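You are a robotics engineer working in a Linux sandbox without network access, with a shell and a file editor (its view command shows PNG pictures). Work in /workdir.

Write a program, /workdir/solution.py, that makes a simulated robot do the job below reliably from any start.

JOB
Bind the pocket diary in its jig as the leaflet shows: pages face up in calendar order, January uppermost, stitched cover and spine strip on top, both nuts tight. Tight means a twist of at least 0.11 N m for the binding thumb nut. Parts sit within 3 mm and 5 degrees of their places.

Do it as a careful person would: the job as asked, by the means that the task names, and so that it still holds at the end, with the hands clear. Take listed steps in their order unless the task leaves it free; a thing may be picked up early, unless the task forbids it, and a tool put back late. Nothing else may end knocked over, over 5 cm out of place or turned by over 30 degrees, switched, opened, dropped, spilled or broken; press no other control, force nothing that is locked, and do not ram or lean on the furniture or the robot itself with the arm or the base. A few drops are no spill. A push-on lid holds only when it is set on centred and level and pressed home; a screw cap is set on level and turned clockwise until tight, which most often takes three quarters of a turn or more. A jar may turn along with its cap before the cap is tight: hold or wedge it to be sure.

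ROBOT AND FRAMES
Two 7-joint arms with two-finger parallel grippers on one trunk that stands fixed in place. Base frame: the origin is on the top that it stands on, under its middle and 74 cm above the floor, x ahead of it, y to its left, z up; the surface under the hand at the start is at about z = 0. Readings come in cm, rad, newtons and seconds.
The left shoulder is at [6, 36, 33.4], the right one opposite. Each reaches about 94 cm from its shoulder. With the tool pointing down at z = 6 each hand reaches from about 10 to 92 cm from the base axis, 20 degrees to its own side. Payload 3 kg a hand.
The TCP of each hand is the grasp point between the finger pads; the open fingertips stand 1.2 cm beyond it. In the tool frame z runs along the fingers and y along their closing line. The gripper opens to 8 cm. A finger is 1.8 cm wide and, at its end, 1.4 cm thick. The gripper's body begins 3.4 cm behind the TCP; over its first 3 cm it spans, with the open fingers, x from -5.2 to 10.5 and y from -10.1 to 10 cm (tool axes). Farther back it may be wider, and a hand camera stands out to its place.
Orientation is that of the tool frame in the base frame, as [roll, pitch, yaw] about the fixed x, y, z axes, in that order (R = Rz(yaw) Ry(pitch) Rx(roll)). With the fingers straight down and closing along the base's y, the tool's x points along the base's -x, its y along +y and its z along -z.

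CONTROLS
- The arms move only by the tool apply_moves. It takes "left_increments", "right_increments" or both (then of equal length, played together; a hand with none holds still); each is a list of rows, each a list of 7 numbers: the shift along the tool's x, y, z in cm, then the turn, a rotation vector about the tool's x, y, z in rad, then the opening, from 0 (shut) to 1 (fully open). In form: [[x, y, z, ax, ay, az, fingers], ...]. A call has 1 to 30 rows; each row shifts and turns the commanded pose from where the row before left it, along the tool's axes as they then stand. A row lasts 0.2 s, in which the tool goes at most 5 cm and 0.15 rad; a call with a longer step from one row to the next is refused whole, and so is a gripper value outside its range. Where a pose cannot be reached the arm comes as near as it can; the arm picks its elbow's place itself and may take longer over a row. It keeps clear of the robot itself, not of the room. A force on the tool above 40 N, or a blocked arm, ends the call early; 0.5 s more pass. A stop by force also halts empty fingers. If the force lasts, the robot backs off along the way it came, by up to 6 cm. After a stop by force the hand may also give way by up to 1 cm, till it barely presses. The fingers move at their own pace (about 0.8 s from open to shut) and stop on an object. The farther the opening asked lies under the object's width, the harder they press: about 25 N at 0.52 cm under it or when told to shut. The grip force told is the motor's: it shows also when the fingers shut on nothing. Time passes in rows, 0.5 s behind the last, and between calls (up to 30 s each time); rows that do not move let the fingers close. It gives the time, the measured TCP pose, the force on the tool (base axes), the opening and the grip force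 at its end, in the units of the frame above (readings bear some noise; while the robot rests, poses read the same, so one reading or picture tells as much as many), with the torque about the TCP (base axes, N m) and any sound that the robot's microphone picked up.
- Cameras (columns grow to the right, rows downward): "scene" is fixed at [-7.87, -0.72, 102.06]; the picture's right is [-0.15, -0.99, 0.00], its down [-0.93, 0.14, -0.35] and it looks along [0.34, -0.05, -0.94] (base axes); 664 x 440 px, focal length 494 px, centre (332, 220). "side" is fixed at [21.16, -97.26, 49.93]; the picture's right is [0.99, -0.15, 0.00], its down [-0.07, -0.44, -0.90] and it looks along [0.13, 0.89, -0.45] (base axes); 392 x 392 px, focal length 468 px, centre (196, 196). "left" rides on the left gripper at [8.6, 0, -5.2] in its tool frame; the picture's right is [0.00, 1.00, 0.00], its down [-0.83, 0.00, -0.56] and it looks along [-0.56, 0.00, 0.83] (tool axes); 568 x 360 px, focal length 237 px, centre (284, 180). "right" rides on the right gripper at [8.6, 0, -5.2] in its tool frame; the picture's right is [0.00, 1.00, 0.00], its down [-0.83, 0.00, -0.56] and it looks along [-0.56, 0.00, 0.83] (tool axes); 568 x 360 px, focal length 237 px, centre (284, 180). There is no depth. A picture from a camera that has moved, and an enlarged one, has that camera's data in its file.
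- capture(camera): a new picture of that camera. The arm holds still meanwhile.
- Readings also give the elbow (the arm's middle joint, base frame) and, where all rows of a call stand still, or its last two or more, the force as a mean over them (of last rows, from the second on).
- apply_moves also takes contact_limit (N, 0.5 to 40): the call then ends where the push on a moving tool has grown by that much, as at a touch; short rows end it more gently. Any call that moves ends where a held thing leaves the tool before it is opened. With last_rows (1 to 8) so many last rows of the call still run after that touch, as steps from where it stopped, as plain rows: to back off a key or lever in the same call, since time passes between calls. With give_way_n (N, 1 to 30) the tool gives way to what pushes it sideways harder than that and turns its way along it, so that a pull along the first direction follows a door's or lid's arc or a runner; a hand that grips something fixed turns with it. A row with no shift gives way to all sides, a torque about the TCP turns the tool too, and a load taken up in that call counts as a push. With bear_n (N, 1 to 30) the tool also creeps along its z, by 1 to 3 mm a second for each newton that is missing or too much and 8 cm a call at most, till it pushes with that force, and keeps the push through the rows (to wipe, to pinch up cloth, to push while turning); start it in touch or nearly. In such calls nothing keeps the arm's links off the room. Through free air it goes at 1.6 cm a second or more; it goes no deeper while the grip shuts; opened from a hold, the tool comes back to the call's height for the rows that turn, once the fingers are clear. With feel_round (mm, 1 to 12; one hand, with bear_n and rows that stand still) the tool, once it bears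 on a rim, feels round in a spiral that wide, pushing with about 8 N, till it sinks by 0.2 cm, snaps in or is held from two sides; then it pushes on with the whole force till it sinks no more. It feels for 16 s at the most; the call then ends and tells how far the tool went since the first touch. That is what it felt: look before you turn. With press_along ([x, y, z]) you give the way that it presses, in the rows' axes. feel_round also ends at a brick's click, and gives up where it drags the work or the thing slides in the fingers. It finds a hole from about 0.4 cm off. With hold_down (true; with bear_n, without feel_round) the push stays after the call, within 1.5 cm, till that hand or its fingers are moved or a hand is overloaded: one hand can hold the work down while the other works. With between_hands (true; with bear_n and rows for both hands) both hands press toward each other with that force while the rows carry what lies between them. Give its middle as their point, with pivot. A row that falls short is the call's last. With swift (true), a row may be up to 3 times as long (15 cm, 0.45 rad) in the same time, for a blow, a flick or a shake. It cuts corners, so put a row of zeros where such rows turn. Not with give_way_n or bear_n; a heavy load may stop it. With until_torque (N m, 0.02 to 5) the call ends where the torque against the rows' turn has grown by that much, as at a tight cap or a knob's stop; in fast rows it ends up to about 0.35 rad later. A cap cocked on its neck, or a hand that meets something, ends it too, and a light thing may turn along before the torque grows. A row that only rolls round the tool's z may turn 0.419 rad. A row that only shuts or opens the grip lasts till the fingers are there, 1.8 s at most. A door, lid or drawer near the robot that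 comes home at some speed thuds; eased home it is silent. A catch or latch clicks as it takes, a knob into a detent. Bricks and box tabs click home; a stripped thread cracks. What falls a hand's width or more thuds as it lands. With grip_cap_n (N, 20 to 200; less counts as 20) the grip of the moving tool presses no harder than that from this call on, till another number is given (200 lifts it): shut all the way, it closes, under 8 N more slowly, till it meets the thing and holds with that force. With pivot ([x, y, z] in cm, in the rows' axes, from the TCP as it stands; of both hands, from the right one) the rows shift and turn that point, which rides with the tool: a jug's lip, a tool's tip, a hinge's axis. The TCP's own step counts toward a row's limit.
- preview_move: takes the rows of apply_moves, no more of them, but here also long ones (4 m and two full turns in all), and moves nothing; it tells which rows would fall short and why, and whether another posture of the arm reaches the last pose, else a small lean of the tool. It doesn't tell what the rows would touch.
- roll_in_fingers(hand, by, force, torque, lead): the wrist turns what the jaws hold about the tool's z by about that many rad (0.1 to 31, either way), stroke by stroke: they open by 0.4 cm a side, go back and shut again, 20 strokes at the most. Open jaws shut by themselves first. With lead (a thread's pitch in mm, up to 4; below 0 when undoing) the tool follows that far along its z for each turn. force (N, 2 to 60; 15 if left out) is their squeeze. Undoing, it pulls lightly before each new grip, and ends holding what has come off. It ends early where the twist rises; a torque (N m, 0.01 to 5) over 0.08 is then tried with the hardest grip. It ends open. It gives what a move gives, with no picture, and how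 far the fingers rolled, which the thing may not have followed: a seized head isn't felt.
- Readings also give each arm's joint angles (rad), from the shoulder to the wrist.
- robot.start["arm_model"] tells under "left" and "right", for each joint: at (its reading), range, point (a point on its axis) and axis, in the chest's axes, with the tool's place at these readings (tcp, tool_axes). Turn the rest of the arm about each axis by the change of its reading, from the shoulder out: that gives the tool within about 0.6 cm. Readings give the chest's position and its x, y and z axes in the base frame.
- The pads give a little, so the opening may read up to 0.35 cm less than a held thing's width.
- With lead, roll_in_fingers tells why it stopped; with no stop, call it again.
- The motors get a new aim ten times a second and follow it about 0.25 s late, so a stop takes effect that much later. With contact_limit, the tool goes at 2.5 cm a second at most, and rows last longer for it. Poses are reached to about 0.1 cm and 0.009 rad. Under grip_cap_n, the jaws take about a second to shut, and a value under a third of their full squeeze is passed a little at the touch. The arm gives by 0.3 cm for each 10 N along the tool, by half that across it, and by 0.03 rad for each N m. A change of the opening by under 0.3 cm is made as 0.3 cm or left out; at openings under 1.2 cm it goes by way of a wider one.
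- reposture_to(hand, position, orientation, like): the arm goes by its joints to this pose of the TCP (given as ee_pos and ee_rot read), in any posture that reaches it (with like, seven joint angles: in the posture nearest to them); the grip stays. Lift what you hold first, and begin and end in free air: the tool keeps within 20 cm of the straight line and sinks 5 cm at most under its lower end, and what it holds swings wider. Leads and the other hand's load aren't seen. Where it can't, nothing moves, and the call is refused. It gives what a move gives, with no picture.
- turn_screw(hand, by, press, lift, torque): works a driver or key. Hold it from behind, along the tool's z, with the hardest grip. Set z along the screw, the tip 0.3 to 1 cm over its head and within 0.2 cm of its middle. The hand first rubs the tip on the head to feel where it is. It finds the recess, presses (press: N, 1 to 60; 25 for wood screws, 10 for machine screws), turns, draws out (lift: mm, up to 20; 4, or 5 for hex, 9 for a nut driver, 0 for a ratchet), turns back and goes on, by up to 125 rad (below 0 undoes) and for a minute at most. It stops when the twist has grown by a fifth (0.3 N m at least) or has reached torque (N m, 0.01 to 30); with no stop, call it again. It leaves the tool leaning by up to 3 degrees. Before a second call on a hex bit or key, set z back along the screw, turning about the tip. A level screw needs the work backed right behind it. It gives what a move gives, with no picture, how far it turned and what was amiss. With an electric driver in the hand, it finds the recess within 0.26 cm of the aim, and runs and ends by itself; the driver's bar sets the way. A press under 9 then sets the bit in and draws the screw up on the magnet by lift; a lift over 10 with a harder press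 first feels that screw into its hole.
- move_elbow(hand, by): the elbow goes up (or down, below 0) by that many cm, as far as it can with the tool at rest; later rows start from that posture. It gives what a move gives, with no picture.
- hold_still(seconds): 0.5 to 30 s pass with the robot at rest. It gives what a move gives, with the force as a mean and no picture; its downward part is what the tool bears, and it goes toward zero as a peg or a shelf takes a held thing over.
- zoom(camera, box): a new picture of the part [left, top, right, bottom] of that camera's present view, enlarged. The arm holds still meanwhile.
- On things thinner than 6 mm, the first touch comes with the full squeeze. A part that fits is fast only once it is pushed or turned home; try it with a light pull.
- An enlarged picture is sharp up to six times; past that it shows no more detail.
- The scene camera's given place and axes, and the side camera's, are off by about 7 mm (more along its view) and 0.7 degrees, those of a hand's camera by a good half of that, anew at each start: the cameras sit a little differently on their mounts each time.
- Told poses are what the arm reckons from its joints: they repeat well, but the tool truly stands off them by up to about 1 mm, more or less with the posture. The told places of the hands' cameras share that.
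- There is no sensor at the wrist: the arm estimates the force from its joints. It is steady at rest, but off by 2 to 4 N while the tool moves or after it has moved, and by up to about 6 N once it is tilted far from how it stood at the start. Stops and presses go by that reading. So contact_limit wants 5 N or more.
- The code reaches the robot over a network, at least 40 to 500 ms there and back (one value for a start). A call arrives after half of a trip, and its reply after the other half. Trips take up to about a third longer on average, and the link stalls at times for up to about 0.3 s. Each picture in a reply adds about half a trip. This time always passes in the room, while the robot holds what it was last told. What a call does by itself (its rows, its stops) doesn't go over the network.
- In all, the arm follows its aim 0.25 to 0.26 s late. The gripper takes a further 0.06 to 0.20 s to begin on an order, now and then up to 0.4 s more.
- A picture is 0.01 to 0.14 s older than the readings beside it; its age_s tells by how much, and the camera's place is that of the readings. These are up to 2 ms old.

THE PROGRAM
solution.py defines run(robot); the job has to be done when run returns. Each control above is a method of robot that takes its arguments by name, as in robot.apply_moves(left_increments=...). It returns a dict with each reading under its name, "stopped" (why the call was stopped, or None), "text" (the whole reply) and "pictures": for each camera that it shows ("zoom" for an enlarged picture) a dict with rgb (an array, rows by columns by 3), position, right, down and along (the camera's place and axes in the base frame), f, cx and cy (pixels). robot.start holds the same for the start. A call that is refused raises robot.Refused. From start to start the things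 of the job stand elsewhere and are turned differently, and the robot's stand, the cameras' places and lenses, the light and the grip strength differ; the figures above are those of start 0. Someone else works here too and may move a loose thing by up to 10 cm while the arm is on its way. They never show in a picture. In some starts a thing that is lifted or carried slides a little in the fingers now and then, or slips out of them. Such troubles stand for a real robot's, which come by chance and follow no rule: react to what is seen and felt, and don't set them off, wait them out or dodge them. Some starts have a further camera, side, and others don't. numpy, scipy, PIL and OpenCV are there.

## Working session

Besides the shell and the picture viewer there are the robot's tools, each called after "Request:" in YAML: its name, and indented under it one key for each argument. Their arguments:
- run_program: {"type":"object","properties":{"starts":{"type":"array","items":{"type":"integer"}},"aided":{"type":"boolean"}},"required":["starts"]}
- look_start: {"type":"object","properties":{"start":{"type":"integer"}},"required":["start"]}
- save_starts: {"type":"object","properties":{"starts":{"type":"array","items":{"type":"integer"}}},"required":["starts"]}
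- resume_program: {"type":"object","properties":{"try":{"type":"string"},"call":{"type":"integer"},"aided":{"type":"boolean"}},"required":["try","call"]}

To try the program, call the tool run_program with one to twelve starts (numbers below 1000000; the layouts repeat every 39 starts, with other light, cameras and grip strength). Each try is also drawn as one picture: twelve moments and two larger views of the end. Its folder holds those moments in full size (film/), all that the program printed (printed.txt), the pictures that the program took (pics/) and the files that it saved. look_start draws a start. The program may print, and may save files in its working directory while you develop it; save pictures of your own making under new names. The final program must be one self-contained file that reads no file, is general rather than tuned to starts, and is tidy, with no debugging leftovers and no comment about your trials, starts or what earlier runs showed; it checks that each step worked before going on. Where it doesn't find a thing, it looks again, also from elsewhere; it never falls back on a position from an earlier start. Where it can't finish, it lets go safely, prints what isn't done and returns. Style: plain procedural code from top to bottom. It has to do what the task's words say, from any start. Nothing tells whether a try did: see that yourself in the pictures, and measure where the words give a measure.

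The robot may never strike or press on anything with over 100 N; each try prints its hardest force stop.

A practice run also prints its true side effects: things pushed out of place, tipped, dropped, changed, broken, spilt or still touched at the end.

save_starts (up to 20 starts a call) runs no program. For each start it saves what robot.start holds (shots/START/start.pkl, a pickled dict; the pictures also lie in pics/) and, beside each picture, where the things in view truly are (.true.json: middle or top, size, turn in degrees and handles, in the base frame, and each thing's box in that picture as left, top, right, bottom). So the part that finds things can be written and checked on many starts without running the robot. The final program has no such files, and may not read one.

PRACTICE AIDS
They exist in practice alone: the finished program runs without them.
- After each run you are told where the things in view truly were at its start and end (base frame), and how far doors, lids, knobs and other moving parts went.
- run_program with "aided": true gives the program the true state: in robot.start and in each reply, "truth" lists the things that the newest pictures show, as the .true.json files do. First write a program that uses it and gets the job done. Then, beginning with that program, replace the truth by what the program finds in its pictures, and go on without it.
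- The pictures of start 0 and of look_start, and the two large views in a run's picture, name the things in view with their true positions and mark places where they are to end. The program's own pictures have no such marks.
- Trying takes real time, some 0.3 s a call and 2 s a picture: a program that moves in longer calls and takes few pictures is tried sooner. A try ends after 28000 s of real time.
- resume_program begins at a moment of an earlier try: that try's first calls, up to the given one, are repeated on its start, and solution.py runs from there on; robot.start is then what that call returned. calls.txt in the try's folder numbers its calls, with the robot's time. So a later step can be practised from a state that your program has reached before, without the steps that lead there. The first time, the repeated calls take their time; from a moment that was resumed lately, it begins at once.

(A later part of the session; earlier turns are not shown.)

```bash
cd /workdir && sed -n 420,820p src/sol.py
```

```text
    return shift(40, 36 * SIDE[state['hand']], 20) @ DOWN


def park():
    """Swing the working arm out to its side, out of the other arm's and the scene camera's way."""
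    hand = state['hand']
    if hand is None:
        return
    if not travel(ready_pose()):
        move(shift(*in_lane(*tool()[:2, 3], 0, 0)[:2, 3], 22) @ frame([0, 0, 0], tool()[:3, :3]))
        if tool()[2, 3] < LANE_HEIGHT - 1:
            raise Trouble(f'the {hand} arm is stuck')
        swing_to(ready_pose(), READY_JOINTS)
    swing_to(shift(5, 86 * SIDE[hand], 35, rz=1.55 * SIDE[hand]) @ DOWN, PARKED_JOINTS)
    state['hand'] = None


def use(hand):
    """Make this the working hand, its arm in a posture with the elbow straight up."""
    if hand != state['hand'] or abs(reading('joint angles')[2]) > 1:
        park()
        state['hand'] = hand
        swing_to(ready_pose(), READY_JOINTS)


# ---------------------------------------------------------------- the room

def finger_points(opening):
    return np.array([[x, side * (opening / 2 + y), z] for x in (-.9, 0, .9) for side in (-1, 1) for y in (0, .7, 1.4)
                     for z in (1.2, 0, -1.5)])


def body_points():
    """Points on the gripper's palm and back, on its camera and on the wrist, in the tool's frame."""
    profiles = {10: [(-2, -3.4), (-1, -3.4), (0, -3.4), (1, -3.4), (2, -3.4), (-3, -6), (3, -6), (-3, -10), (3, -10)],
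                4: [(-3, -3.8), (-4, -4.1), (-5.2, -4.6), (-5.2, -7), (-5.2, -10)],
                2.5: [(5, -5), (7, -4.2), (10.5, -5), (11, -6), (10, -8)]}
    hand = [[x, y, z] for half in profiles for x, z in profiles[half] for y in np.arange(-half, half + .1, .5)]
    return np.vstack([hand, lathe([(5, z) for z in range(-28, -11, 4)])])


BODY = body_points()


def gap(points, boxes):
    """The least distance of points from boxes, each given by its middle, half sizes and a rounding."""
    beyond = [(abs(carry(inv(centre), points)) - half, radius) for centre, half, radius in boxes]
    return min((norm(by.clip(0), axis=1) + by.max(1).clip(None, 0)).min() - radius for by, radius in beyond)


def diary_box(top):
    return state['jig'], (5.4, 2.9, top), 0


def beneath(kind, points):
    """How much 'wood' (boards, strip rest and jig) or bare 'mat' the survey shows under points, from 0 to 1."""
    return sample(state['maps'][kind], ((points[None, :, :2] - GRID[0, 0]) / CELL)[..., ::-1])[0]


def clearance(pose, opening, top):
    """How far the hand at this pose stays from the leaflet, the camera mast, the arms' bases, the boards, the jig
    and a diary that is stacked up to this height."""
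    jig, body = state['jig'], carry(pose, BODY)
    boxes = [(state['leaflet'] @ shift(-2.5, ry=.42), (0, 21, 30), 1),
             (np.eye(4), (0, 0, 4), 5), (shift(-2, 0, 10.2), (9.3, 2.3, 1.2), .3), (shift(2, ry=-.18), (0, 0, 60), 2.5),
             *[(shift(*base), (0, 0, 40), 8) for base in BASES.values()],
             *[(jig @ shift(end), (1.8, 3.6, WALL_TOP), 0) for end in (-4.8, 4.8)],
             *[(jig @ shift(*post), (0, 0, POST_TIP - .3), .3) for post in POSTS if top > BED]]
    boxes += [(jig @ shift(*post), (0, 0, STACK_TOP + .4), .9) for post in POSTS if top > STACK_TOP - .1]
    return min(gap(carry(pose, finger_points(opening)), boxes), gap(body, [*boxes, diary_box(top)]),
               (body[:, 2] - 2.2 * (beneath('wood', body) > .3)).min())


def strain(hand, pose, opening, top):
    """How awkward a tool pose is for want of room or reach; infinite where it cannot be taken.
    Fingers that point away from the arm's base bring the wrist down to the table."""
    own, other = (norm(carry(pose, [0, 0, -20])[:2] - BASES[hand] * [1, side]) for side in (1, -1))
    outward = pose[:2, 2] @ (pose[:2, 3] - BASES[hand]) / norm(pose[:2, 3] - BASES[hand])
    room = clearance(pose, opening, top) if 25 < own < 81 and outward < .6 else -np.inf
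    if room < -.3:
        return np.inf
    return np.maximum([.5 - room, .1 - room, 31 - own, own - 70, 23 - other, outward - .5], 0) @ [6, 30, .3, .1, .6, 20]


def survey():
    """Look at the whole table with both arms out of the way."""
    park()
    view = state['survey'] = look('scene')
    state['mat'].setdefault('scene', mat_colour([view]))
    map_table(view)
    return view


def map_table(view):
    rgb, seen = from_above(view, .6)
    wooden = np.maximum(likeness(view, rgb, 'board'), likeness(view, rgb, 'jig')) * seen > .4
    wooden = cv2.morphologyEx(wooden.astype(np.float32), cv2.MORPH_OPEN, np.ones((3, 3)))
    rgb, seen = from_above(view, 0)
    bare = cv2.medianBlur((likeness(view, rgb, 'mat') * seen > .3).astype(np.float32), 5)
    state['maps'].update(wood=cv2.GaussianBlur(wooden, (0, 0), .5 / CELL), mat=bare)


def calibrate(hand):
    """Look at the jig with the wrist turned several ways, to learn how the camera sits and where the jig is."""
    use(hand)
    views = []
    for yaw, height in [(0, 16), (-.9, 10), (0, 10), (.9, 13), (1.8, 10)]:
        pose = in_lane(*state['jig'][:2, 3], height, -SIDE[hand] * yaw)
        if reachable(pose) and travel(pose):
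            views.append(look())
    if len(views) < 3:
        raise Trouble(f'the {hand} hand does not reach the jig')
    state['mat'][hand] = mat_colour(views)
    guess, _ = refine(views, 'jig', state['jig'], (2, 2, 0, 0, 0, .05), (40, 20, 10))
    x, share = fit(views, 'jig', lambda x, view: inv(view['told'] @ shift(*x[:6])) @ guess @ shift(*x[6:8], rz=x[8]),
                   (.4, .4, .4, .01, .01, .01, .5, .5, .02), (20, 10, 5, 3, 3))
    if share < .4:
        raise Trouble(f'the {hand} camera does not see the jig clearly')
    state['mount'][hand] = shift(*x[:6])
    state['jig'] = guess @ shift(*x[6:8], rz=x[8])


def set_up():
    for hand in SIDE:
        state['hand'] = hand
        raise_by(max(OVER_LEAFLET - tool()[2, 3], 0))
        park()
    view = survey()
    jig = state['jig'] = spot(view, 'jig', 0)
    if jig is None:
        raise Trouble('the jig was not found')
    for hand in ('right', 'left'):
        calibrate(hand)
    state['mount']['scene'] = inv(view['told']) @ shift(*(state['jig'] - jig)[:3, 3]) @ view['told']
    state['leaflet'] = spot(view, 'leaflet', 0, (60, 0), 40)
    if state['leaflet'] is None:
        raise Trouble('the leaflet was not found')
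    map_table(view)
    state['maps']['free'] = state['maps']['mat']


def table_views():
    """Pictures of the table: the last survey, new ones, then what the hands' cameras see from several places."""
    yield state['survey']
    for _ in range(2):
        yield survey()
    for hand in ('right', 'left'):
        for y, yaw in [(55, 0), (55, 2.6), (20, 2.6), (20, 0), (-5, 0), (-5, 2.6)]:
            use(hand)
            pose = in_lane(30, SIDE[hand] * y, 26, -SIDE[hand] * yaw)
            if reachable(pose) and travel(pose):
                yield look()


# ---------------------------------------------------------------- picking up and setting down

def open_width(name):
    return SIZES[name][1] + (1.3 if name in NUTS else 2.1)


def is_astray(name, pose):
    """Whether a flat part lies neither level on its rest nor on the mat, so that anything may be under it."""
    return name in ORDER and min(abs(pose[2, 3] - height) for height in (0, LIES_AT[name])) + lean(pose) > .005


def grip_on(name, yaw, tilt, offset, shallow=False):
    """The tool's pose in a thing's frame. The fingertips reach a little under a flat part unless the grip is
    shallow, and they stay above a nut's base."""
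    leaning = shift(.5 * np.sin(tilt), ry=tilt) @ DOWN
    tips, body = (-carry(leaning, points)[:, 2].min() for points in (finger_points(0), BODY))
    under = -.05 if shallow else (.3 if name == 'spine strip' else .45) + .4 * abs(np.sin(tilt))
    height = max(tips + .2, body + .12) if name in NUTS else tips - under
    return shift(offset, 0, height, rz=yaw) @ leaning


def grip_at(name, pose, choice):
    return pose @ grip_on(name, *choice[1:4], is_astray(name, pose))


def goal_of(name, jig):
    """Where a part is to end, given where the jig is seen."""
    below = ORDER[:ORDER.index(name)]
    return jig @ state['seat'] @ shift(0, POSTS[0, 1] * (name == 'spine strip'), BED + sum(SIZES[n][2] for n in below))


def way_in(pose):
    return [pose @ shift(z=-back) for back in (7.5 / np.cos(lean(pose)), 3, 0)]


def grip_cost(name, pose, hand, yaw, tilt, offset, direct):
    """Upright, central grips are best, and direct ones, with which the hand can also put the thing in its place,
    or turn a fallen nut over. The diary should not hide the thing, nor anything lie under the fingers."""
    grip = grip_on(name, yaw, tilt, offset, is_astray(name, pose))
    at, top = pose @ grip, STACK_TOP if direct and name == 'nut' else state['top']
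    cost = 2 * abs(tilt) + .3 * abs(offset) + .15 * abs(stance(hand, at)[3]) + (0 if direct else 2.5)
    cost += 5 * abs(np.sin(yaw)) * (name in ORDER or name == 'lying nut')
    if direct and name == 'nut' and not 36 < norm(state['jig'][:2, 3] - BASES[hand]) < 72:
        return np.inf
    if direct and name in ORDER:
        cost += strain(hand, level(goal_of(name, state['jig']), POST_TIP - 1) @ grip, SIZES[name][1], top)
    tips = carry(at, finger_points(open_width(name)))
    if name in NUTS:
        cost += 4 * beneath('wood', tips).mean()
    elif is_astray(name, pose) and pose[2, 3] < 2.2:
        cost += 8 * (1 - beneath('wood', tips) - beneath('mat', tips)).clip(0).mean()
    hidden = gap(np.linspace(carry(at, [8.6, 0, -6]), pose[:3, 3] + [0, 0, .8], 15), [diary_box(top)]) < .7
    return cost + hidden + max(strain(hand, between, open_width(name), top) for between in way_in(at))


def grips(name):
    """The ways to take a thing: hand, yaw, tilt, offset along it, and whether that is direct."""
    around, along = range(0, 360, 15), [0, 180]
    direct, other = {
        **dict.fromkeys(['nut', 'propped nut'], [(around, [0], [0]), (around, TILTS, [0])]),
        'lying nut': [([0], [0, -12, -20], [0]), (around, TILTS, [0])],
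        'upturned nut': [(around, [-28], [0]), (around, TILTS, [0])],
        'back cover': [(along, [0], [0])] * 2,
    }.get(name, [(along, TILTS, [0, -1.5, 1.5]), (along + [-22, 22, 158, 202], TILTS, [0, -2, 2, -3.6, 3.6])])
    return [choice for kind, (yaws, tilts, offsets) in [(True, direct), (False, other)]
            for choice in product(SIDE, np.radians(yaws), np.radians(tilts), offsets, [kind])]


def is_handy(name, pose):
    """Whether a hand could easily take a thing from here with a direct grip."""
    direct = [choice for choice in grips(name) if choice[-1]]
    return any(grip_cost(name, pose, *choice) < 1 + 2 * abs(choice[2]) * (name in NUTS) for choice in direct)


def choose_grip(name, pose, choices, failed):
    """Take up the hand with the best grip that has room, reaches the thing and can take it on from there.
    Gives that grip, or None."""
    costs = {choice: grip_cost(name, pose, *choice) for choice in choices}
    for choice, other in product(costs, failed):
        costs[choice] += (choice == other) + 2 * np.cos(choice[1] - other[1]) ** 2
    while min(costs.values()) < np.inf:
        choice = min(costs, key=lambda choice: costs[choice] + .5 * (choice[0] != state['hand']))
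        costs[choice] = np.inf
        hand, way = choice[0], way_in(grip_at(name, pose, choice))
        onward = route(hand, way[0], way[0])[:1]
        if name in ORDER and choice[-1]:
            goal, grip = goal_of(name, state['jig']), inv(pose) @ way[-1]
            onward = route(hand, way[0], level(goal, LANE_HEIGHT - 1) @ grip) + [goal @ grip]
        use(hand)
        if reachable(*way, way[0], *onward):
            return choice
    return None


def holding(name):
    leeway = .6 if name in NUTS[1:] else .2 if name in ORDER[:-1] else .3
    return state['opening'] == 0 and abs(width() - SIZES[name][1] + .05) < leeway


def close_on(name, at):
    """Go down to a grip, or nearly, if the fingertips meet what the thing lies on, and shut the fingers."""
    if not move(at @ shift(z=-1), at, step=.2, contact_limit=6):
        raise_by(.1)
        if apart(tool(), at) > .9:
            return False
    fingers(0)
    return holding(name)


def find_near(view, name, pose):
    """A thing's pose in a hand's picture, where it was expected or else near by, at whatever height; or None."""
    eye = camera_of(view)[:3, 3]
    for within, height in product([3, 14], dict.fromkeys([pose[2, 3], 0, 2, 4])):
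        guess = spot(view, name, height, pose[:2, 3], within) if height < eye[2] - 5 else None
        if guess is not None:
            turn = heading(pose) - heading(guess)
            found = locate([view], name, guess @ shift(rz=turn if name in NUTS else np.pi * (np.cos(turn) < 0)))
            if found is not None:
                return found
    return None


def pushes(name, pose):
    """The ways to push a fallen part: where the fingertips start, with x along the push, and how far they go."""
    for side, skew, aside in product(range(4), np.radians(range(-20, 21, 5)), np.arange(-2, 2.1, .5)):
        behind = SIZES[name][side % 2] / 2 + 2
        for far in range(5, 24, 3):
            yield level(pose, 0) @ shift(rz=side * np.pi / 2) @ shift(-behind, aside, rz=skew), far


def hindrance(name, pose, start, far):
    """How much lies in the way of a push, for the fingertips and for the part, and round the part at its end."""
    way, half = start[:3, 0] * far, np.divide(SIZES[name][:2], 2)
    spread = np.array([[x, y, 0] for x in np.linspace(-1, 1, 11) for y in np.linspace(-1, 1, 7)])
    fingertips = carry(start, spread * [far / 2 + 1.4, 1.2, 0]) + way / 2
    crossed = np.vstack([carry(pose, spread * [*half, 0]) + way * share for share in np.linspace(0, 1, 8)])
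    around = carry(pose, spread * [*half + [0, 2], 0]) + way
    taken = [1 - beneath('free', points).mean() for points in (fingertips, crossed, around)]
    askew = abs(carry(inv(start), pose[:3, 3])[1])
    return np.dot(taken, [3 * far, .4 * far, 12]) + .03 * far + .6 * askew


def plan_push(name, pose):
    """Take up a hand that has room to push a fallen part to the bare mat. Gives its first and its last pose."""
    for start, far in sorted(pushes(name, pose), key=lambda push: hindrance(name, pose, *push))[:60]:
        plans = []
        for hand, yaw, tilt in product(SIDE, np.radians([0, 90, 180, 270]), np.radians([0, -12, 15, -20, 28])):
            grip = grip_on(name, yaw, tilt, 0, True)
            poses = [start @ shift(x, 0, .1) @ grip for x in np.linspace(0, far, 6)]
            plans.append((max(strain(hand, at, 0, state['top']) for at in poses) + 2 * abs(tilt), hand, poses))
        for cost, hand, poses in sorted(plans, key=lambda plan: plan[0])[:4]:
            if cost < 2:
                use(hand)
                if reachable(shift(z=8) @ poses[0], *poses, shift(z=8) @ poses[-1]):
                    return poses[0], poses[-1]
    raise Trouble(f'no hand reaches the {name}')


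def push_clear(name, pose):
    """Push a fallen part to the bare mat with the shut fingertips. Gives where it lies then, or None."""
    start, end = plan_push(name, pose)
    state['opening'] = 0
    if travel(shift(z=8) @ start) and move(shift(z=3) @ start, contact_limit=8):
        if not move(start, step=.3, contact_limit=5):
            raise_by(.15)
        move(shift(*(end - start)[:3, 3]) @ tool(), step=.5, contact_limit=7)
        pose = shift(*(tool() - start)[:2, 3]) @ pose
        move(shift(*(start - end)[:3, 3] * .5 / apart(start, end)) @ tool())
    raise_by(LANE_HEIGHT + 3 - tool()[2, 3])
    return find_near(look(), name, level(pose, 0))


def pick(name, pose, choices=None):
    """Look closely at a thing and lift it, noting its pose in the tool's frame. Gives where it lay, or None.
    A flat part that is wedged in among other things is pushed clear first."""
    failed = []
    for _ in range(8):
        wedged = is_astray(name, pose) and (len(failed) > 1 or abs(pose[2, 1]) > .12 and pose[2, 3] < BED)
        choice = None if wedged else choose_grip(name, pose, choices or grips(name), failed)
        if choice is None:
            if name in NUTS or choices:
                raise Trouble(f'no hand reaches the {name}')
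            pose, failed = push_clear(name, pose), []
            if pose is None:
                return None
            continue
        state['opening'] = open_width(name)
        if not travel(way_in(grip_at(name, pose, choice))[0]):
            failed.append(choice)
            continue
        views = [look()]
        if name in NUTS:
            hide_posts(views[0])
        planned, pose = pose, find_near(views[0], name, pose)
        if pose is None:
            return None
        if apart(pose, planned) > 2 or np.cos(heading(pose) - heading(planned)) < .95 \
                or is_astray(name, pose) and norm((pose - planned)[2] * [5, 5, 0, 1]) > .6:
            continue
        move(way_in(grip_at(name, pose, choice))[1], contact_limit=8)
        views.append(look())
        planned, pose = pose, locate(views, name, pose)
        if pose is None:
            pose = planned
        elif close_on(name, grip_at(name, pose, choice)):
            lay = pose
            if name in ORDER:
                squared = pose @ shift(choice[3], rz=np.arctan(np.tan(choice[1]))) @ shift(-choice[3])
                lay, _ = refine([look()], name, squared, (.3, .3, 0, 0, 0, .05))
            state.update(load=name, held=inv(tool()) @ lay, direct=choice[-1])
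            raise_by(1)
            move(way_in(grip_at(name, pose, choice))[0])
            if holding(name):
                return lay
        failed.append(choice)
        fingers(open_width(name))
        move(way_in(grip_at(name, pose, choice))[0])
        name = 'propped nut' if name in NUTS else name
    return None


def hide_posts(view):
    """Keep the brass posts and the nuts on them from being taken for a loose thing."""
    for post in POSTS:
        hide(view, block(2.3, 2.3, POST_TIP + .7, state['top']), state['jig'] @ shift(*post))


def resting_place(view, pose):
    """What seems to lie at this pose may rest nearer to the camera, on the diary or on the jig's base."""
    eye, seen = camera_of(view)[:3, 3], carry(pose, [0, 0, .5])
    for height, half in [(min(state['top'], STACK_TOP - .4), (5.4, 2.9)), (1, np.divide(SIZES['jig'][:2], 2))]:
        point = eye + (seen - eye) * (eye[2] - height - .5) / (eye[2] - seen[2])
        if np.all(abs(carry(inv(state['jig']), point)[:2]) < half):
            return shift(*point[:2], height, rz=heading(pose))
    return pose


def search(view, name, *area):
    """Where a thing lies loose in a picture, or None; the next search of that picture passes over it."""
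    hide(view, block(30, 44, 0) + [15, 0, 0], state['leaflet'] @ shift(-2, ry=-1.1))
    if name in NUTS:
        hide_posts(view)
    pose = spot(view, name, LIES_AT[name], *area)
    if pose is None:
        return None
    hide(view, block(*np.add(SIZES[name], .5)), pose)
    return resting_place(view, pose)
```

```bash
cd /workdir && sed -n 820,1250p src/sol.py
```

```text
    return resting_place(view, pose)


def how_nut_rests(view, pose):
    """Tell from above whether a nut on the bare mat stands upright, lies on its side or shows its hole.
    Any other nut counts as propped. Gives that name and the nut's pose."""
    if view['name'] != 'scene' or pose[2, 3] > 0 or beneath('wood', carry(pose, lathe([(1.5, 0)]))).max() > .3:
        return 'propped nut', pose
    park()
    view = look('scene', pose[:3, 3], 6)
    fits = [(name, *refine([view], name, pose @ shift(rz=yaw), (.5, .5, 0, 0, 0, .15), (20, 10, 5, 3)))
            for name, yaw in [('nut', 0), *product(['lying nut'], np.radians(range(0, 360, 30)))]]
    name, pose, share = max(fits, key=lambda fitted: max(fitted[2] + .1, .78) if fitted[0] == 'nut' else fitted[2])
    hole, face = shades(view, pose, [lathe([(radius, 1.25)]) for radius in (.1, .5)]).mean(1)
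    return 'upturned nut' if name == 'nut' and hole < .55 * face else name, pose


def fetch(name, choices=None):
    """Find a thing and pick it up. Gives where it lay."""
    for view in table_views():
        pose = search(view, name)
        if pose is not None:
            lay = pick(*how_nut_rests(view, pose)) if name == 'nut' else pick(name, pose, choices)
            if lay is not None:
                return lay
    raise Trouble(f'the {name} was not found or could not be picked up')


def set_down():
    """Lay the held thing on a free spot of the mat where it is handy; gives that place."""
    hand, name, held = state['hand'], state['load'], state['held']
    free = (state['maps']['mat'] * from_above(state['survey'], 0)[1] > .5).astype(np.uint8)
    room = cv2.distanceTransform(free, cv2.DIST_L2, 5)[::8, ::8] * CELL
    places = [place for place in GRID[::8, ::8][room > max(SIZES[name][0] / 2 + 1.5, 4)]
              if 17 < place[0] < 51 and min(norm(place - base) for base in BASES.values()) > 30]
    options = product(places, [0, -np.pi / 2, np.pi / 2])
    for place, turn in sorted(options, key=lambda option: norm(option[0] - tool()[:2, 3]) + 10 * abs(option[1])):
        pose = shift(*place, rz=heading(tool() @ held) + turn)
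        at = pose @ inv(held)
        above = shift(z=7.5) @ at
        if strain(hand, shift(z=.5) @ at, open_width(name), state['top']) < .6 and is_handy(name, pose) \
                and reachable(above, at) and travel(above) and move(shift(z=2.5) @ at):
            move(shift(z=-1) @ at, step=.2, contact_limit=5)
            raise_by(.05)
            fingers(open_width(name))
            move(above)
            hide(state['survey'], block(*SIZES[name]), pose)
            return pose
    raise Trouble(f'there is no free place for the {name}')


def take(name):
    """Pick up a thing, and take it again from the mat until the grip suits its place.
    A fallen nut is turned over by setting it down with the hand leaning the other way."""
    lay = fetch(name)
    for _ in range(10):
        if state['load'] != name:
            if state['direct'] and state['load'] != 'propped nut':
                state.update(load=name, held=inv(grip_on(name, 0, np.radians(53), 0)))
            set_down()
            lay = None
        elif state['direct'] and (name in ORDER or abs(lay[2, 3]) < .01 and abs(state['held'][2, 3] - 1.4) < .25):
            return
        else:
            lay = pick(name, set_down())
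        if lay is None:
            survey()
            lay = fetch(name)
    raise Trouble(f'the {name} could not be gripped well')


# ---------------------------------------------------------------- stacking

def see_jig(view):
    jig, share = refine([view], 'jig', state['jig'], (.15, .15, .1, 0, 0, .003), (10, 5, 3))
    return jig if share > .4 else state['jig']


def see_held(view, name):
    """Take the held part's pose in the tool's frame from a picture. Tells whether it is still there."""
    looks = 'held strip' if name == 'spine strip' else name
    for reaches in [(10, 5, 3), (60, 40, 20, 10, 5, 3)]:
        pose, share = refine([view], looks, view['tool'] @ state['held'], (1, .1, .5, .02, .2, .01), reaches)
        if share > .6 and holding(name):
            state['held'] = inv(view['tool']) @ pose
            return True
    return False


def line_up(name, rim, nudge):
    """Bring the held part over its place step by step, judging part and jig from the same picture each time."""
    for step, above in enumerate([1.2, .7, .4, .4, .4, .4, .4]):
        view = look()
        if not see_held(view, name):
            return False
        part = view['tool'] @ state['held']
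        hide(view, block(*np.add(SIZES[name], .2), -.1), part)
        target = level(goal_of(name, see_jig(view)), rim + above) @ shift(*nudge)
        if step > 2 and norm((carry(part, POSTS) - carry(target, POSTS))[:, :2], axis=1).max() < .06:
            break
        move(target @ inv(state['held']), step=.5)
    return True


def thread(name):
    """Lower the held part onto the posts, or the back cover into the jig, and let go once it is in."""
    rim = WALL_TOP if name == 'back cover' else POST_TIP
    goal = goal_of(name, state['jig'])
    if not travel(level(goal, LANE_HEIGHT - 1) @ inv(state['held'])):
        return
    for nudge in [(0, 0), (0, 0), (.15, 0), (-.15, 0), (0, .1), (0, -.1)]:
        if not line_up(name, rim, nudge):
            return
        start, held = tool(), state['held']
        tips = carry(start, finger_points(width()))[:, 2].min()
        drop = ((start @ held)[2, 3] - BED + .1) if name == 'back cover' else tips - goal[2, 3] - .15
        while drop > 0 and clearance(shift(z=-drop) @ start, width(), state['top']) < .25:
            drop -= .1
        move(shift(z=-drop) @ start, step=.25, contact_limit=7)
        seen = see_held(look(), name)
        now = tool() @ state['held']
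        if seen and carry(now, POSTS)[:, 2].max() < rim - .3 and lean(now) < .1 and apart(held, state['held']) < .4:
            break
        move(shift(z=1.5) @ start, step=1)
    else:
        raise_by(LANE_HEIGHT - tool()[2, 3])
        return
    fingers(SIZES[name][1] + 1.2)
    raise_by(LANE_HEIGHT - tool()[2, 3])


def is_seated(name):
    """Look whether a part lies in its place, and if so note anew where the posts stand."""
    over = frame([*state['jig'][:2, 3], LANE_HEIGHT], tool()[:3, :3])
    if apart(over, tool()) > 4:
        travel(over)
    view = look()
    jig = see_jig(view)
    goal = goal_of(name, jig)
    pose, share = refine([view], name, goal, (.15, .15, .3, .03, .03, .02), (10, 5, 3))
    if share < .5 or apart(pose, goal) > .3 or lean(pose) > .05:
        return False
    state['top'] = (goal - jig)[2, 3] + SIZES[name][2]
    posts, share = refine([view], 'posts', jig @ state['seat'], (.05, .05, 0, 0, 0, .005), (5, 3))
    if share > .4:
        state['seat'] = inv(jig) @ posts
    return True


def stack(name):
    for _ in range(6):
        take(name)
        thread(name)
        if holding(name):
            set_down()
        elif is_seated(name):
            return
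    raise Trouble(f'the {name} did not go into its place')


# ---------------------------------------------------------------- nuts

def over_post(post, height, turn):
    """The upright tool over a post, turned by this much from the middle of the wrist's range."""
    return shift(*post[:2, 3], height, rz=middle_yaw(state['hand'], post) + turn) @ DOWN


def nuts_near(place, within):
    """The loose nuts that the last survey shows about a place."""
    view = dict(state['survey'], clear=state['survey']['clear'].copy())
    poses = [search(view, 'nut', place, within) for _ in POSTS]
    return [pose for pose in poses if pose is not None]


def move_nuts_clear():
    """Take nuts that the finished diary would shut in to handier places."""
    for pose in nuts_near(state['jig'][:2, 3], 22):
        if not is_handy('nut', pose) and pick(*how_nut_rests(state['survey'], pose)) is not None:
            set_down()


def sweep(nut):
    """Push a nut away from the working arm's base, by a free way over the mat, with the far end of the held strip."""
    hand, name = state['hand'], state['load']
    tip = shift(rz=np.pi * (state['held'][2, 0] > 0)) @ shift(-SIZES[name][0] / 2)
    out = nut[:2, 3] - BASES[hand]
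    for skew, side in product([.2, 0], [1, -1]):
        way = shift(*nut[:2, 3], rz=np.arctan2(out[1], out[0]) - side * skew)
        poses = [way @ shift(x, side * y, z, ry=-.15) @ inv(state['held'] @ tip)
                 for x, y, z in [(2, -2.3, 4), (.5, -2.3, .3), (-1, -2.3, .3), (-1, 9, .3)]]
        free = beneath('wood', carry(way, [[x, side * y, 0] for x in (-.7, .7) for y in range(2, 12)])).max() < .4
        if free and max(strain(hand, pose, width(), state['top']) for pose in poses) < 3 and reachable(*poses):
            if travel(poses[0]) and move(*poses[1:3], step=.3, contact_limit=7) and see_held(look(), name) \
                    and (tool() @ state['held'] @ tip)[2, 3] < .8:
                move(poses[3], step=.5, contact_limit=7)
            raise_by(4)
            return


def sweep_nuts_clear():
    """Use the spine strip to bring nuts into reach that lie too near an arm's base for any grip."""
    name = 'spine strip'
    for hand, _ in product(SIDE, range(3)):
        for nut in nuts_near(BASES[hand], 12)[:1]:
            survey()
            try:
                fetch(name, [(hand, yaw, np.radians(48), 2.3 * np.cos(yaw), False) for yaw in (0, np.pi)])
            except Trouble:
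                survey()
                return
            sweep(nut)
            if holding(name):
                set_down()
            survey()


def is_upright(view, nut):
    """Whether a held nut ripples with its knurl where its side should be, and less where its dome should be."""
    facing = frame(nut[:3, 3], view['tool'][:3, :3] @ np.diag([1, -1, -1]))
    arcs = [[[[x - y * y / 2, y, z] for y in np.linspace(-reach, reach, 40)] for z in heights]
            for x, reach, heights in [(.87, .5, (.4, .55, .7)), (-.3, .35, (1.15, 1.2, 1.25))]]
    lines = np.log([shades(view, facing, arc).mean(0) + 4 for arc in arcs])
    side, dome = abs(lines - uniform_filter1d(lines, 7)).mean(1)
    return side > dome


def start_nut(post):
    """Feel the held nut onto a post's thread. Gives the post's pose, or None if the nut has slid or does not enter."""
    base = state['held'][:3, 3] * [1, 0, 1]
    if not travel(over_post(post, POST_TIP + 3, STROKE / 2)):
        return None
    view = look(zoom_on=carry(tool(), [0, 0, 1.8]))
    seen, share = refine([view], 'nut', view['tool'] @ state['held'], (.3, .3, 0, 0, 0, 0))
    slid = norm(seen[:3, 3] - carry(view['tool'], base))
    if not holding('nut') or share < .2 or slid > .4 or not is_upright(view, seen):
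        return None
    hide(view, block(1.9, 1.9, 1.3, -.05), seen)
    post, _ = refine([view], 'post', post, (.1, .1, 0, 0, 0, 0), (10, 5, 3))
    still = [[0] * 7] * 12
    for _ in range(2):
        for above in (.7, .35):
            move(shift(*carry(post, [0, 0, POST_TIP + above]) - carry(tool(), base)) @ tool(), step=.5)
        if not holding('nut'):
            return None
        play(still, bear_n=5)
        least = .27
        if POST_TIP - carry(tool(), base)[2] < least:
            least = 0 if 'it sank' in play(still, bear_n=5, feel_round=3)['text'] else .15
        *aside, sunk = carry(post, [0, 0, POST_TIP]) - carry(tool(), base)
        if least < sunk < .65 and norm(aside) < .55:
            move(shift(*aside) @ tool(), step=.2)
            fingers(3)
            return post
    raise_by(LANE_HEIGHT - tool()[2, 3])
    return None


def roll_to(turn):
    """Turn the upright tool about its own axis till it stands this far from the middle of the wrist's range."""
    angle = stance(state['hand'], tool())[3] - middle_yaw(state['hand'], tool()) - turn
    count = int(abs(angle) / .4) + 1
    play([[0, 0, 0, 0, 0, angle / count, state['opening'] / 8]] * count)


def around_nut(post):
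    """Bring the open fingers round the nut on a post, with the wrist wound back for a stroke."""
    roll_to(STROKE / 2)
    move(over_post(post, STACK_TOP + 1.42, STROKE / 2), step=.5)


def screw_down(post):
    """Run the nut down its post in long clockwise strokes. Tells whether the fingers found it every time."""
    for _ in range(10):
        around_nut(post)
        fingers(0)
        found = holding('nut')
        if found:
            roll_to(-STROKE / 2)
        fingers(3)
        if not found:
            break
    raise_by(LANE_HEIGHT - tool()[2, 3])
    return found


def nut_is_down(post):
    goal = post @ shift(z=STACK_TOP)
    pose, share = refine([look(zoom_on=goal[:3, 3])], 'nut', goal, (.1, .1, .5, 0, 0, 0))
    return share > .25 and abs(pose[2, 3] - STACK_TOP) < .3


def fasten(index):
    """Screw a nut down on a post. Gives the hand that did it and the post's pose."""
    for _ in range(6):
        take('nut')
        post = start_nut(level(state['jig'] @ state['seat'] @ shift(*POSTS[index]), 0))
        if post is not None and screw_down(post):
            return state['hand'], post
        if holding('nut'):
            set_down()
        survey()
    raise Trouble('a nut did not go onto its post')


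def tighten(hand, post):
    """Twist a nut with the hardest grip. Tells whether it is down and has withstood the twist asked for twice."""
    use(hand)
    state['opening'] = 3
    if not travel(over_post(post, LANE_HEIGHT, STROKE / 2)):
        return False
    withstood = 0
    for _ in range(6):
        around_nut(post)
        reply = call('roll_in_fingers', hand=hand, by=3, force=60, torque=TIGHT, lead=.8)
        withstood += 'rose to the torque' in reply['text']
        fingers(3)
        if withstood == 2:
            break
    raise_by(LANE_HEIGHT - tool()[2, 3])
    return withstood == 2 and nut_is_down(post)


# ---------------------------------------------------------------- the job

def withdraw():
    """Put down whatever is held and take the hand away."""
    if state['hand'] and state['load'] and holding(state['load']):
        try:
            set_down()
        except Trouble:
            raise_by(-tool()[2, 3], step=.5, contact_limit=5)
            fingers(open_width(state['load']))
    park()


def run(robot):
    state.update(robot=robot, reading=robot.start, hand=None, load=None, opening=8, top=BED, seat=np.eye(4),
                 mat={}, maps={}, wide={}, mount=dict.fromkeys(['scene', *SIDE], np.eye(4)))
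    try:
        set_up()
        stack(ORDER[0])
        move_nuts_clear()
        for name in ORDER[1:-1]:
            stack(name)
        sweep_nuts_clear()
        stack(ORDER[-1])
        survey()
        nuts = [fasten(index) for index in range(len(POSTS))]
        if not all([tighten(hand, post) for hand, post in reversed(nuts)]):
            raise Trouble('a nut is not known to be down and tight')
        print('The diary is bound and both nuts are tight.')
    except (Trouble, robot.Refused) as trouble:
        print(f'Not finished: {trouble}.')
    try:
        withdraw()
    except (Trouble, robot.Refused) as trouble:
        print(f'The hand was not taken away: {trouble}.')
```

```bash
cd /workdir && cat mkr.py exp/resume.py exp/d2.py exp/drop.py mk.sh src/debug.py lg.sh st.sh ed.py; cat t51.py
```

```text
# mkr.py RUN START NTH_DROP BODY : builds solution.py for a resume after that drop, prints the call
import sys,re,pickle,numpy as np,subprocess
run,start,n,body=sys.argv[1:5]
d=f'runs/{run}_start{start}'
L=open(d+'/log.txt').read()
S=pickle.load(open(d+'/x_views.pkl','rb'))[1]
drops=list(re.finditer(r'c(\d+) +DROP (.*?) \[',L))
m=drops[int(n)]; name=m.group(2)
hand=re.findall(r' grip (left|right)',L[:m.start()])[-1]
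ORDER = ['back cover', 'purple page block', 'orange page block', 'blue page block', 'yellow page block','green page block', 'pink page block', 'front cover', 'spine strip']
k=ORDER.index(name); S['top']=2.6+(0 if k==0 else .3+.4*(k-1))
def J(v): return {a:J(b) for a,b in v.items()} if isinstance(v,dict) else np.asarray(v).tolist()
open('exp/_r.py','w').write(open('exp/resume.py').read()+f"\nNAME={name!r}\ndef _run(robot):\n    restore(robot,{J(S)!r},{hand!r})\n    body()\n"+open(body).read())
subprocess.run(['./mk.sh','exp/_r.py']); print(d,'call',m.group(1),name,hand)


# ---- development: restore the state of an earlier try
import json as _json
def restore(robot, S, hand, opening=0):
    state.update(robot=robot, reading=robot.start, hand=hand, load=None, opening=opening, top=S['top'], seat=np.array(S['seat']), wide={}, maps={},
                 mat={k: np.array(v) for k, v in S['mat'].items()}, mount={k: np.array(v) for k, v in S['mount'].items()},
                 jig=np.array(S['jig']), leaflet=np.array(S['leaflet']))
def P(x, y, z, yaw=0): return shift(x, y, z, rz=np.radians(yaw))
def tell(name):
    t = [t for t in _D['truth'] if name in t['name']]
    print('TRUE', name, *([t[0]['centre'], t[0]['foot_top_z'], 'yaw', t[0]['yaw'] + 90, 'tilt', t[0]['tilt']] if t else []))

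def first_map(path):
    V = _pickle.load(open(path, 'rb'))[0]; v = dict(V[1])
    v['rgb'] = cv2.imdecode(v.pop('jpg'), 1).astype(np.float32); v['clear'] = np.ones(v['rgb'].shape[:2], np.float32)
    map_table(v); state['maps']['free'] = state['maps']['mat']
def body():
    survey(); tell(NAME)
    try:
        stack(NAME); print('SEATED')
    except Trouble as t: print(t)
    tell(NAME)


# ---- development: drop every flat part once on its way
_thread0 = thread
_dropped = set()
_close0 = close_on
def close_on(name, at):
    ok = _close0(name, at)
    _D['miss'] = 0 if ok else _D.get('miss', 0) + 1
    if _D['miss'] >= MISSES: fingers(open_width(name)); raise_by(8); raise SystemError('misses')
    return ok
MISSES = 3
def thread(name):
    rng = np.random.default_rng(int(abs(state['jig'][1, 3] * 1e4)) + len(_dropped) + len(name))
    if name in _dropped or (name == 'back cover' and rng.random() < .6):
        _dropped.add(name)
        return _thread0(name)
    _dropped.add(name)
    goal = goal_of(name, state['jig'])
    rows = rows_through([tool(), *route(state['hand'], tool(), level(goal, LANE_HEIGHT - 1) @ inv(state['held']))], 4., .14)
    P = [tool()]
    for r in rows: P.append(P[-1] @ shift(*r[:6]))
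    s = np.cumsum([apart(a, b) for a, b in zip(P, P[1:])])
    k = int(np.searchsorted(s, s[-1] - rng.uniform(0, min(s[-1], 22))))
    k = max(k - 1, 0)
    for r in rows[k:]: r[6] = open_width(name) / 8
    rows = rows[:k + 4]
    for f in range(0, len(rows), 30): play(rows[f:f + 30])
    fingers(0)
    look('scene'); T = _D['truth']; look(); T = T + _D['truth']
    t = [t for t in T if name in t['name']]
    j = state['jig'][:2, 3]
    _p('DROP', name, _s(tool()), *([np.array(t[0]['centre'][:2]) - j, t[0]['foot_top_z'], 'yaw', t[0]['yaw'] + 90, 'tilt', t[0]['tilt']] if t else []))
def survey_stop(*a): raise SystemError('stacked')
fasten = survey_stop
def sweep_nuts_clear(): pass
def move_nuts_clear(): pass
#!/bin/sh
cat src/sol.py src/debug.py $1 > solution.py; python3 -c "import ast;ast.parse(open('solution.py').read())"


# ================= debugging wrapper (development only)
import time as _time, pickle as _pickle, traceback as _tb, inspect as _inspect
from PIL import Image as _Image
np.set_printoptions(precision=2, suppress=True, linewidth=200)
_D = dict(n=0, truth=[], t0=_time.time(), depth=0)
_LOG = open('log.txt', 'w')
def _p(*a):
    print(f"{state['reading']['clock']:.0f}s c{_D.get('calls',0)}", ' ' * _D['depth'], *a, flush=True, file=_LOG)
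def _s(v):
    if isinstance(v, np.ndarray) and v.shape == (4, 4):
        w = v @ DOWN if v[2, 2] < 0 else v
        return f"[{v[0,3]:.2f} {v[1,3]:.2f} {v[2,3]:.2f} y{np.degrees(heading(w)):.1f} l{np.degrees(lean(v)):.1f}]"
    if isinstance(v, dict): return f"v{v.get('n')}"
    if isinstance(v, (tuple, list)): return '(' + ','.join(_s(x) for x in v) + ')'
    if isinstance(v, (float, np.floating)): return f'{v:.2f}'
    return str(v)
def _truth(name, pose):
    key = {'held strip': 'spine strip', **dict.fromkeys(NUTS, 'thumb nut'), 'front cover': 'front cover'}.get(name, name)
    T = [t for t in _D['truth'] if key in t['name']]
    if not T or pose is None: return ''
    t = min(T, key=lambda t: norm(np.array(t['centre'][:2]) - pose[:2, 3]))
    return f"T{t['centre'][:2]} z{t['foot_top_z'][0]} y{t['yaw']+90:.0f} l{t['tilt']}"
class _Robot:
    def __init__(self, r): self.r = r; self.start = r.start; self.Refused = r.Refused
    def __getattr__(self, k):
        def f(**a):
            _D['calls'] = _D.get('calls', 0) + 1
            t = _time.time()
            out = getattr(self.r, k)(**a)
            _D[k] = _D.get(k, 0) + 1; _D['t_'+k] = _D.get('t_'+k, 0.) + _time.time() - t
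            if out.get('truth') is not None and k in ('capture', 'zoom'): _D['truth'] = out['truth']
            extra = [l for l in out['text'].split('\n') if l and not l.startswith(('stopped', 'left_', 'right_', 'chest', 'clock')) and 'joints allow' not in l and 'stops so far' not in l]
            if k in ('apply_moves', 'roll_in_fingers', 'reposture_to') and (out['stopped'] or extra):
                h = state['hand']; _p('   !', k, str(out['stopped'] or '').replace('the force on the tool changed by as much as was asked','touch')[:50], ' | '.join(extra)[:200], out[h + '_ee_pos'], 'F', out[h + '_force'], 'w', out[h + '_width'], 'q', out[h + '_joint angles'] if 'reach' in out['text'] or k != 'apply_moves' else '')
            if 'bear_n' in a: _p('   bear', round(POST_TIP - out[state['hand'] + '_ee_pos'][2] + state.get('held', DOWN)[2, 3], 2), out[state['hand'] + '_ee_pos'], out[state['hand'] + '_force'])
            if k == 'preview_move' and 'every row is in reach' not in out['text'] and VERBOSE > 1: _p('   preview', out['text'][:200].replace('\n', ' '))
            return out
        return f
VERBOSE = 1
def _wrap(name, before=False):
    f = globals()[name]
    def g(*a, **k):
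        if before: _p(name, *[_s(x) for x in a])
        _D['depth'] += before
        try: out = f(*a, **k)
        finally: _D['depth'] -= before
        tr = ''
        if name in ('refine', 'spot', 'locate'): tr = _truth(a[1], out[0] if name == 'refine' else out)
        if name == 'refine' and not np.any(a[3]): _p(' share', _s(out[1]))
        elif name == 'refine': _p(' refine', _s(a[0]), a[1][:6], _s(out), 'd', (inv(a[2]) @ out[0])[:3, 3], tr)
        elif name == 'spot': _p(' spot', _s(a[0]), a[1][:6], _s(out), tr)
        elif name == 'choose_grip': _p(' grip', *([out[0], np.degrees(out[1:3]), out[3:]] if out else ['None']), 'previews', _D.get('preview_move'))
        elif name == 'fingers': _p(' fingers', a[0], '->', width(), state['reading'][state['hand'] + '_gripper_force'], _s(tool()), 'q', np.array(state['reading'][state['hand'] + '_joint angles']))
        elif name == 'calibrate': _p(' mount', state['mount'][a[0]][:3, 3], np.degrees(Rotation.from_matrix(state['mount'][a[0]][:3, :3]).as_rotvec()), _s(state['jig']), state['mat'][a[0]])
        elif name == 'fit':
            if len(a[3]) == 9: _p(' calib share', _s(out[1]), len(a[0]))
        else: _p('=', name, _s(out))
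        return out
    globals()[name] = g
for _n in ('refine', 'spot', 'choose_grip', 'fingers', 'calibrate', 'fit', 'is_seated', 'close_on', 'nut_is_down', 'how_nut_rests', 'is_upright'):
    _wrap(_n)
for _n in ('stack', 'pick', 'thread', 'set_down', 'fasten', 'start_nut', 'screw_down', 'survey', 'fetch', 'tighten', 'move_nuts_clear', 'sweep', 'push_clear', 'plan_push'):
    _wrap(_n, True)
_look = look
def look(*a, **k):
    v = _look(*a, **k); _D['n'] += 1; v['n'] = _D['n']
    d = {k: (x.astype(np.uint8) if k in ('rgb', 'clear') else x) for k, x in v.items()}
    d['jpg'] = cv2.imencode('.jpg', d.pop('rgb'), [1, 97, cv2.IMWRITE_JPEG_SAMPLING_FACTOR, cv2.IMWRITE_JPEG_SAMPLING_FACTOR_444])[1]; d['clear'] = cv2.imencode('.png', d['clear'])[1]
    d['truth'] = _D['truth']; _D.setdefault('views', {})[v['n']] = d
    return v
_run = run
def run(robot):
    try:
        _run(_Robot(robot))
    except Exception:
        print(_tb.format_exc())
    _pickle.dump((_D.get('views'), {k: state.get(k) for k in ('mat', 'mount', 'jig', 'leaflet', 'seat', 'top')}), open('x_views.pkl', 'wb'))
    _p('real', round(_time.time() - _D['t0']), {k: round(v) for k, v in _D.items() if isinstance(v, (int, float))}, 'cpu', round(_time.process_time()))
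#!/bin/sh
# lg.sh RUN START FROM_REGEX N [GREP]
f=runs/$1_start$2/log.txt; [ -f $f ] || f=runs/$1_start$2/printed.txt
sed -n "/$3/,\$p" $f | grep -E "${5:-.}" | sed 's/ q \[.*//; s/apply_moves//; s/  */ /g; s/ l0\.0\]/]/g' | cut -c1-150 | head -$4
#!/bin/sh
# st.sh RUN : one line of counts a start
for d in runs/$1_start*; do f=$d/log.txt; [ -f $f ] || f=$d/printed.txt
echo "${d#*_} left=$(grep -c 'held thing left' $f) pickNone=$(grep -c '= pick None' $f) picks=$(grep -c '= pick \[' $f) grips=$(grep -c ' grip ' $f) setdown=$(grep -c '= set_down' $f) unseated=$(grep -c 'is_seated False' $f) missed=$(grep -c 'close_on False' $f) nostart=$(grep -c 'start_nut None' $f) gone=$(grep -c 'screw_down False' $f) rif=$(grep -c roll_in_f $f) spiral=$(grep -c "first touch" $f) reach=$(grep -c 'out of reach' $f) surveys=$(grep -c '= survey' $f) | $(tail -2 $d/printed.txt | grep -v '^real' | tail -1 | cut -c1-70)"; done
s=open('src/sol.py').read()
def rep(a,b):
    global s
    assert s.count(a)==1,(s.count(a),a)
    s=s.replace(a,b)
def cut(a,b,new):
    global s
    i=s.index(a); j=s.index(b,i) if b else len(s)
    s=s[:i]+new+s[j:]
def save(): open('src/sol.py','w').write(s)
from t50 import *
import t50
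ims=[];seen=set()
for s,name,v,v2,guess,t in cases():
    if (s,name) in seen or t['tilt']<5 or t['tilt']>60 or t['centre'][2]>4: continue
    seen.add((s,name))
    V=load_run(59 if s==229 else 60,s); v1=V[1]; v1['clear'][3:-3,3:-3]=1
    state['maps']={}; map_table(v1); state['maps']['free']=state['maps']['mat']
    k=ORDER.index(name); state['top']=2.6+(0 if k==0 else .3+.4*(k-1))
    p=locate([v],name,guess)
    if p is None: continue
    t50.use=lambda h: state.update(hand=h); t50.reachable=lambda *a: True
    t0=time.time()
    try: a,b=plan_push(name,p)
    except Trouble: print(s,'none'); continue
    print(s,name[:6],t['tilt'],state['hand'],a[:3,3].round(1),b[:3,3].round(1),'yaw %.0f tilt %.0f'%(np.degrees(heading(a@DOWN)),np.degrees(lean(a))),'%.1fs'%(time.time()-t0))
    rgb=from_above(v1,0)[0]*(.6+.4*state['maps']['free'][...,None]); im=cv2.resize(rgb.astype(np.uint8),None,fx=2,fy=2)
    px=lambda q:(((np.atleast_2d(q)[:,:2]-GRID[0,0])/CELL)[:,::-1]*2).astype(np.int32)
    cv2.polylines(im,[cv2.convexHull(px(carry(p,block(*SIZES[name]))))],True,(255,0,0),1)
    cv2.polylines(im,[cv2.convexHull(px(carry(p,block(*SIZES[name]))+(b-a)[:3,3]))],True,(0,255,255),1)
    cv2.line(im,tuple(px(a[:3,3])[0].tolist()),tuple(px(b[:3,3])[0].tolist()),(255,255,0),2)
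    c=px(p[:3,3])[0]; im=im[64:560,c[0]-190:c[0]+190][::-1,::-1].copy(); cv2.putText(im,str(s),(5,22),0,.8,(255,255,0),2); ims.append(im)
sheet(ims,'view/a.png',5)
```

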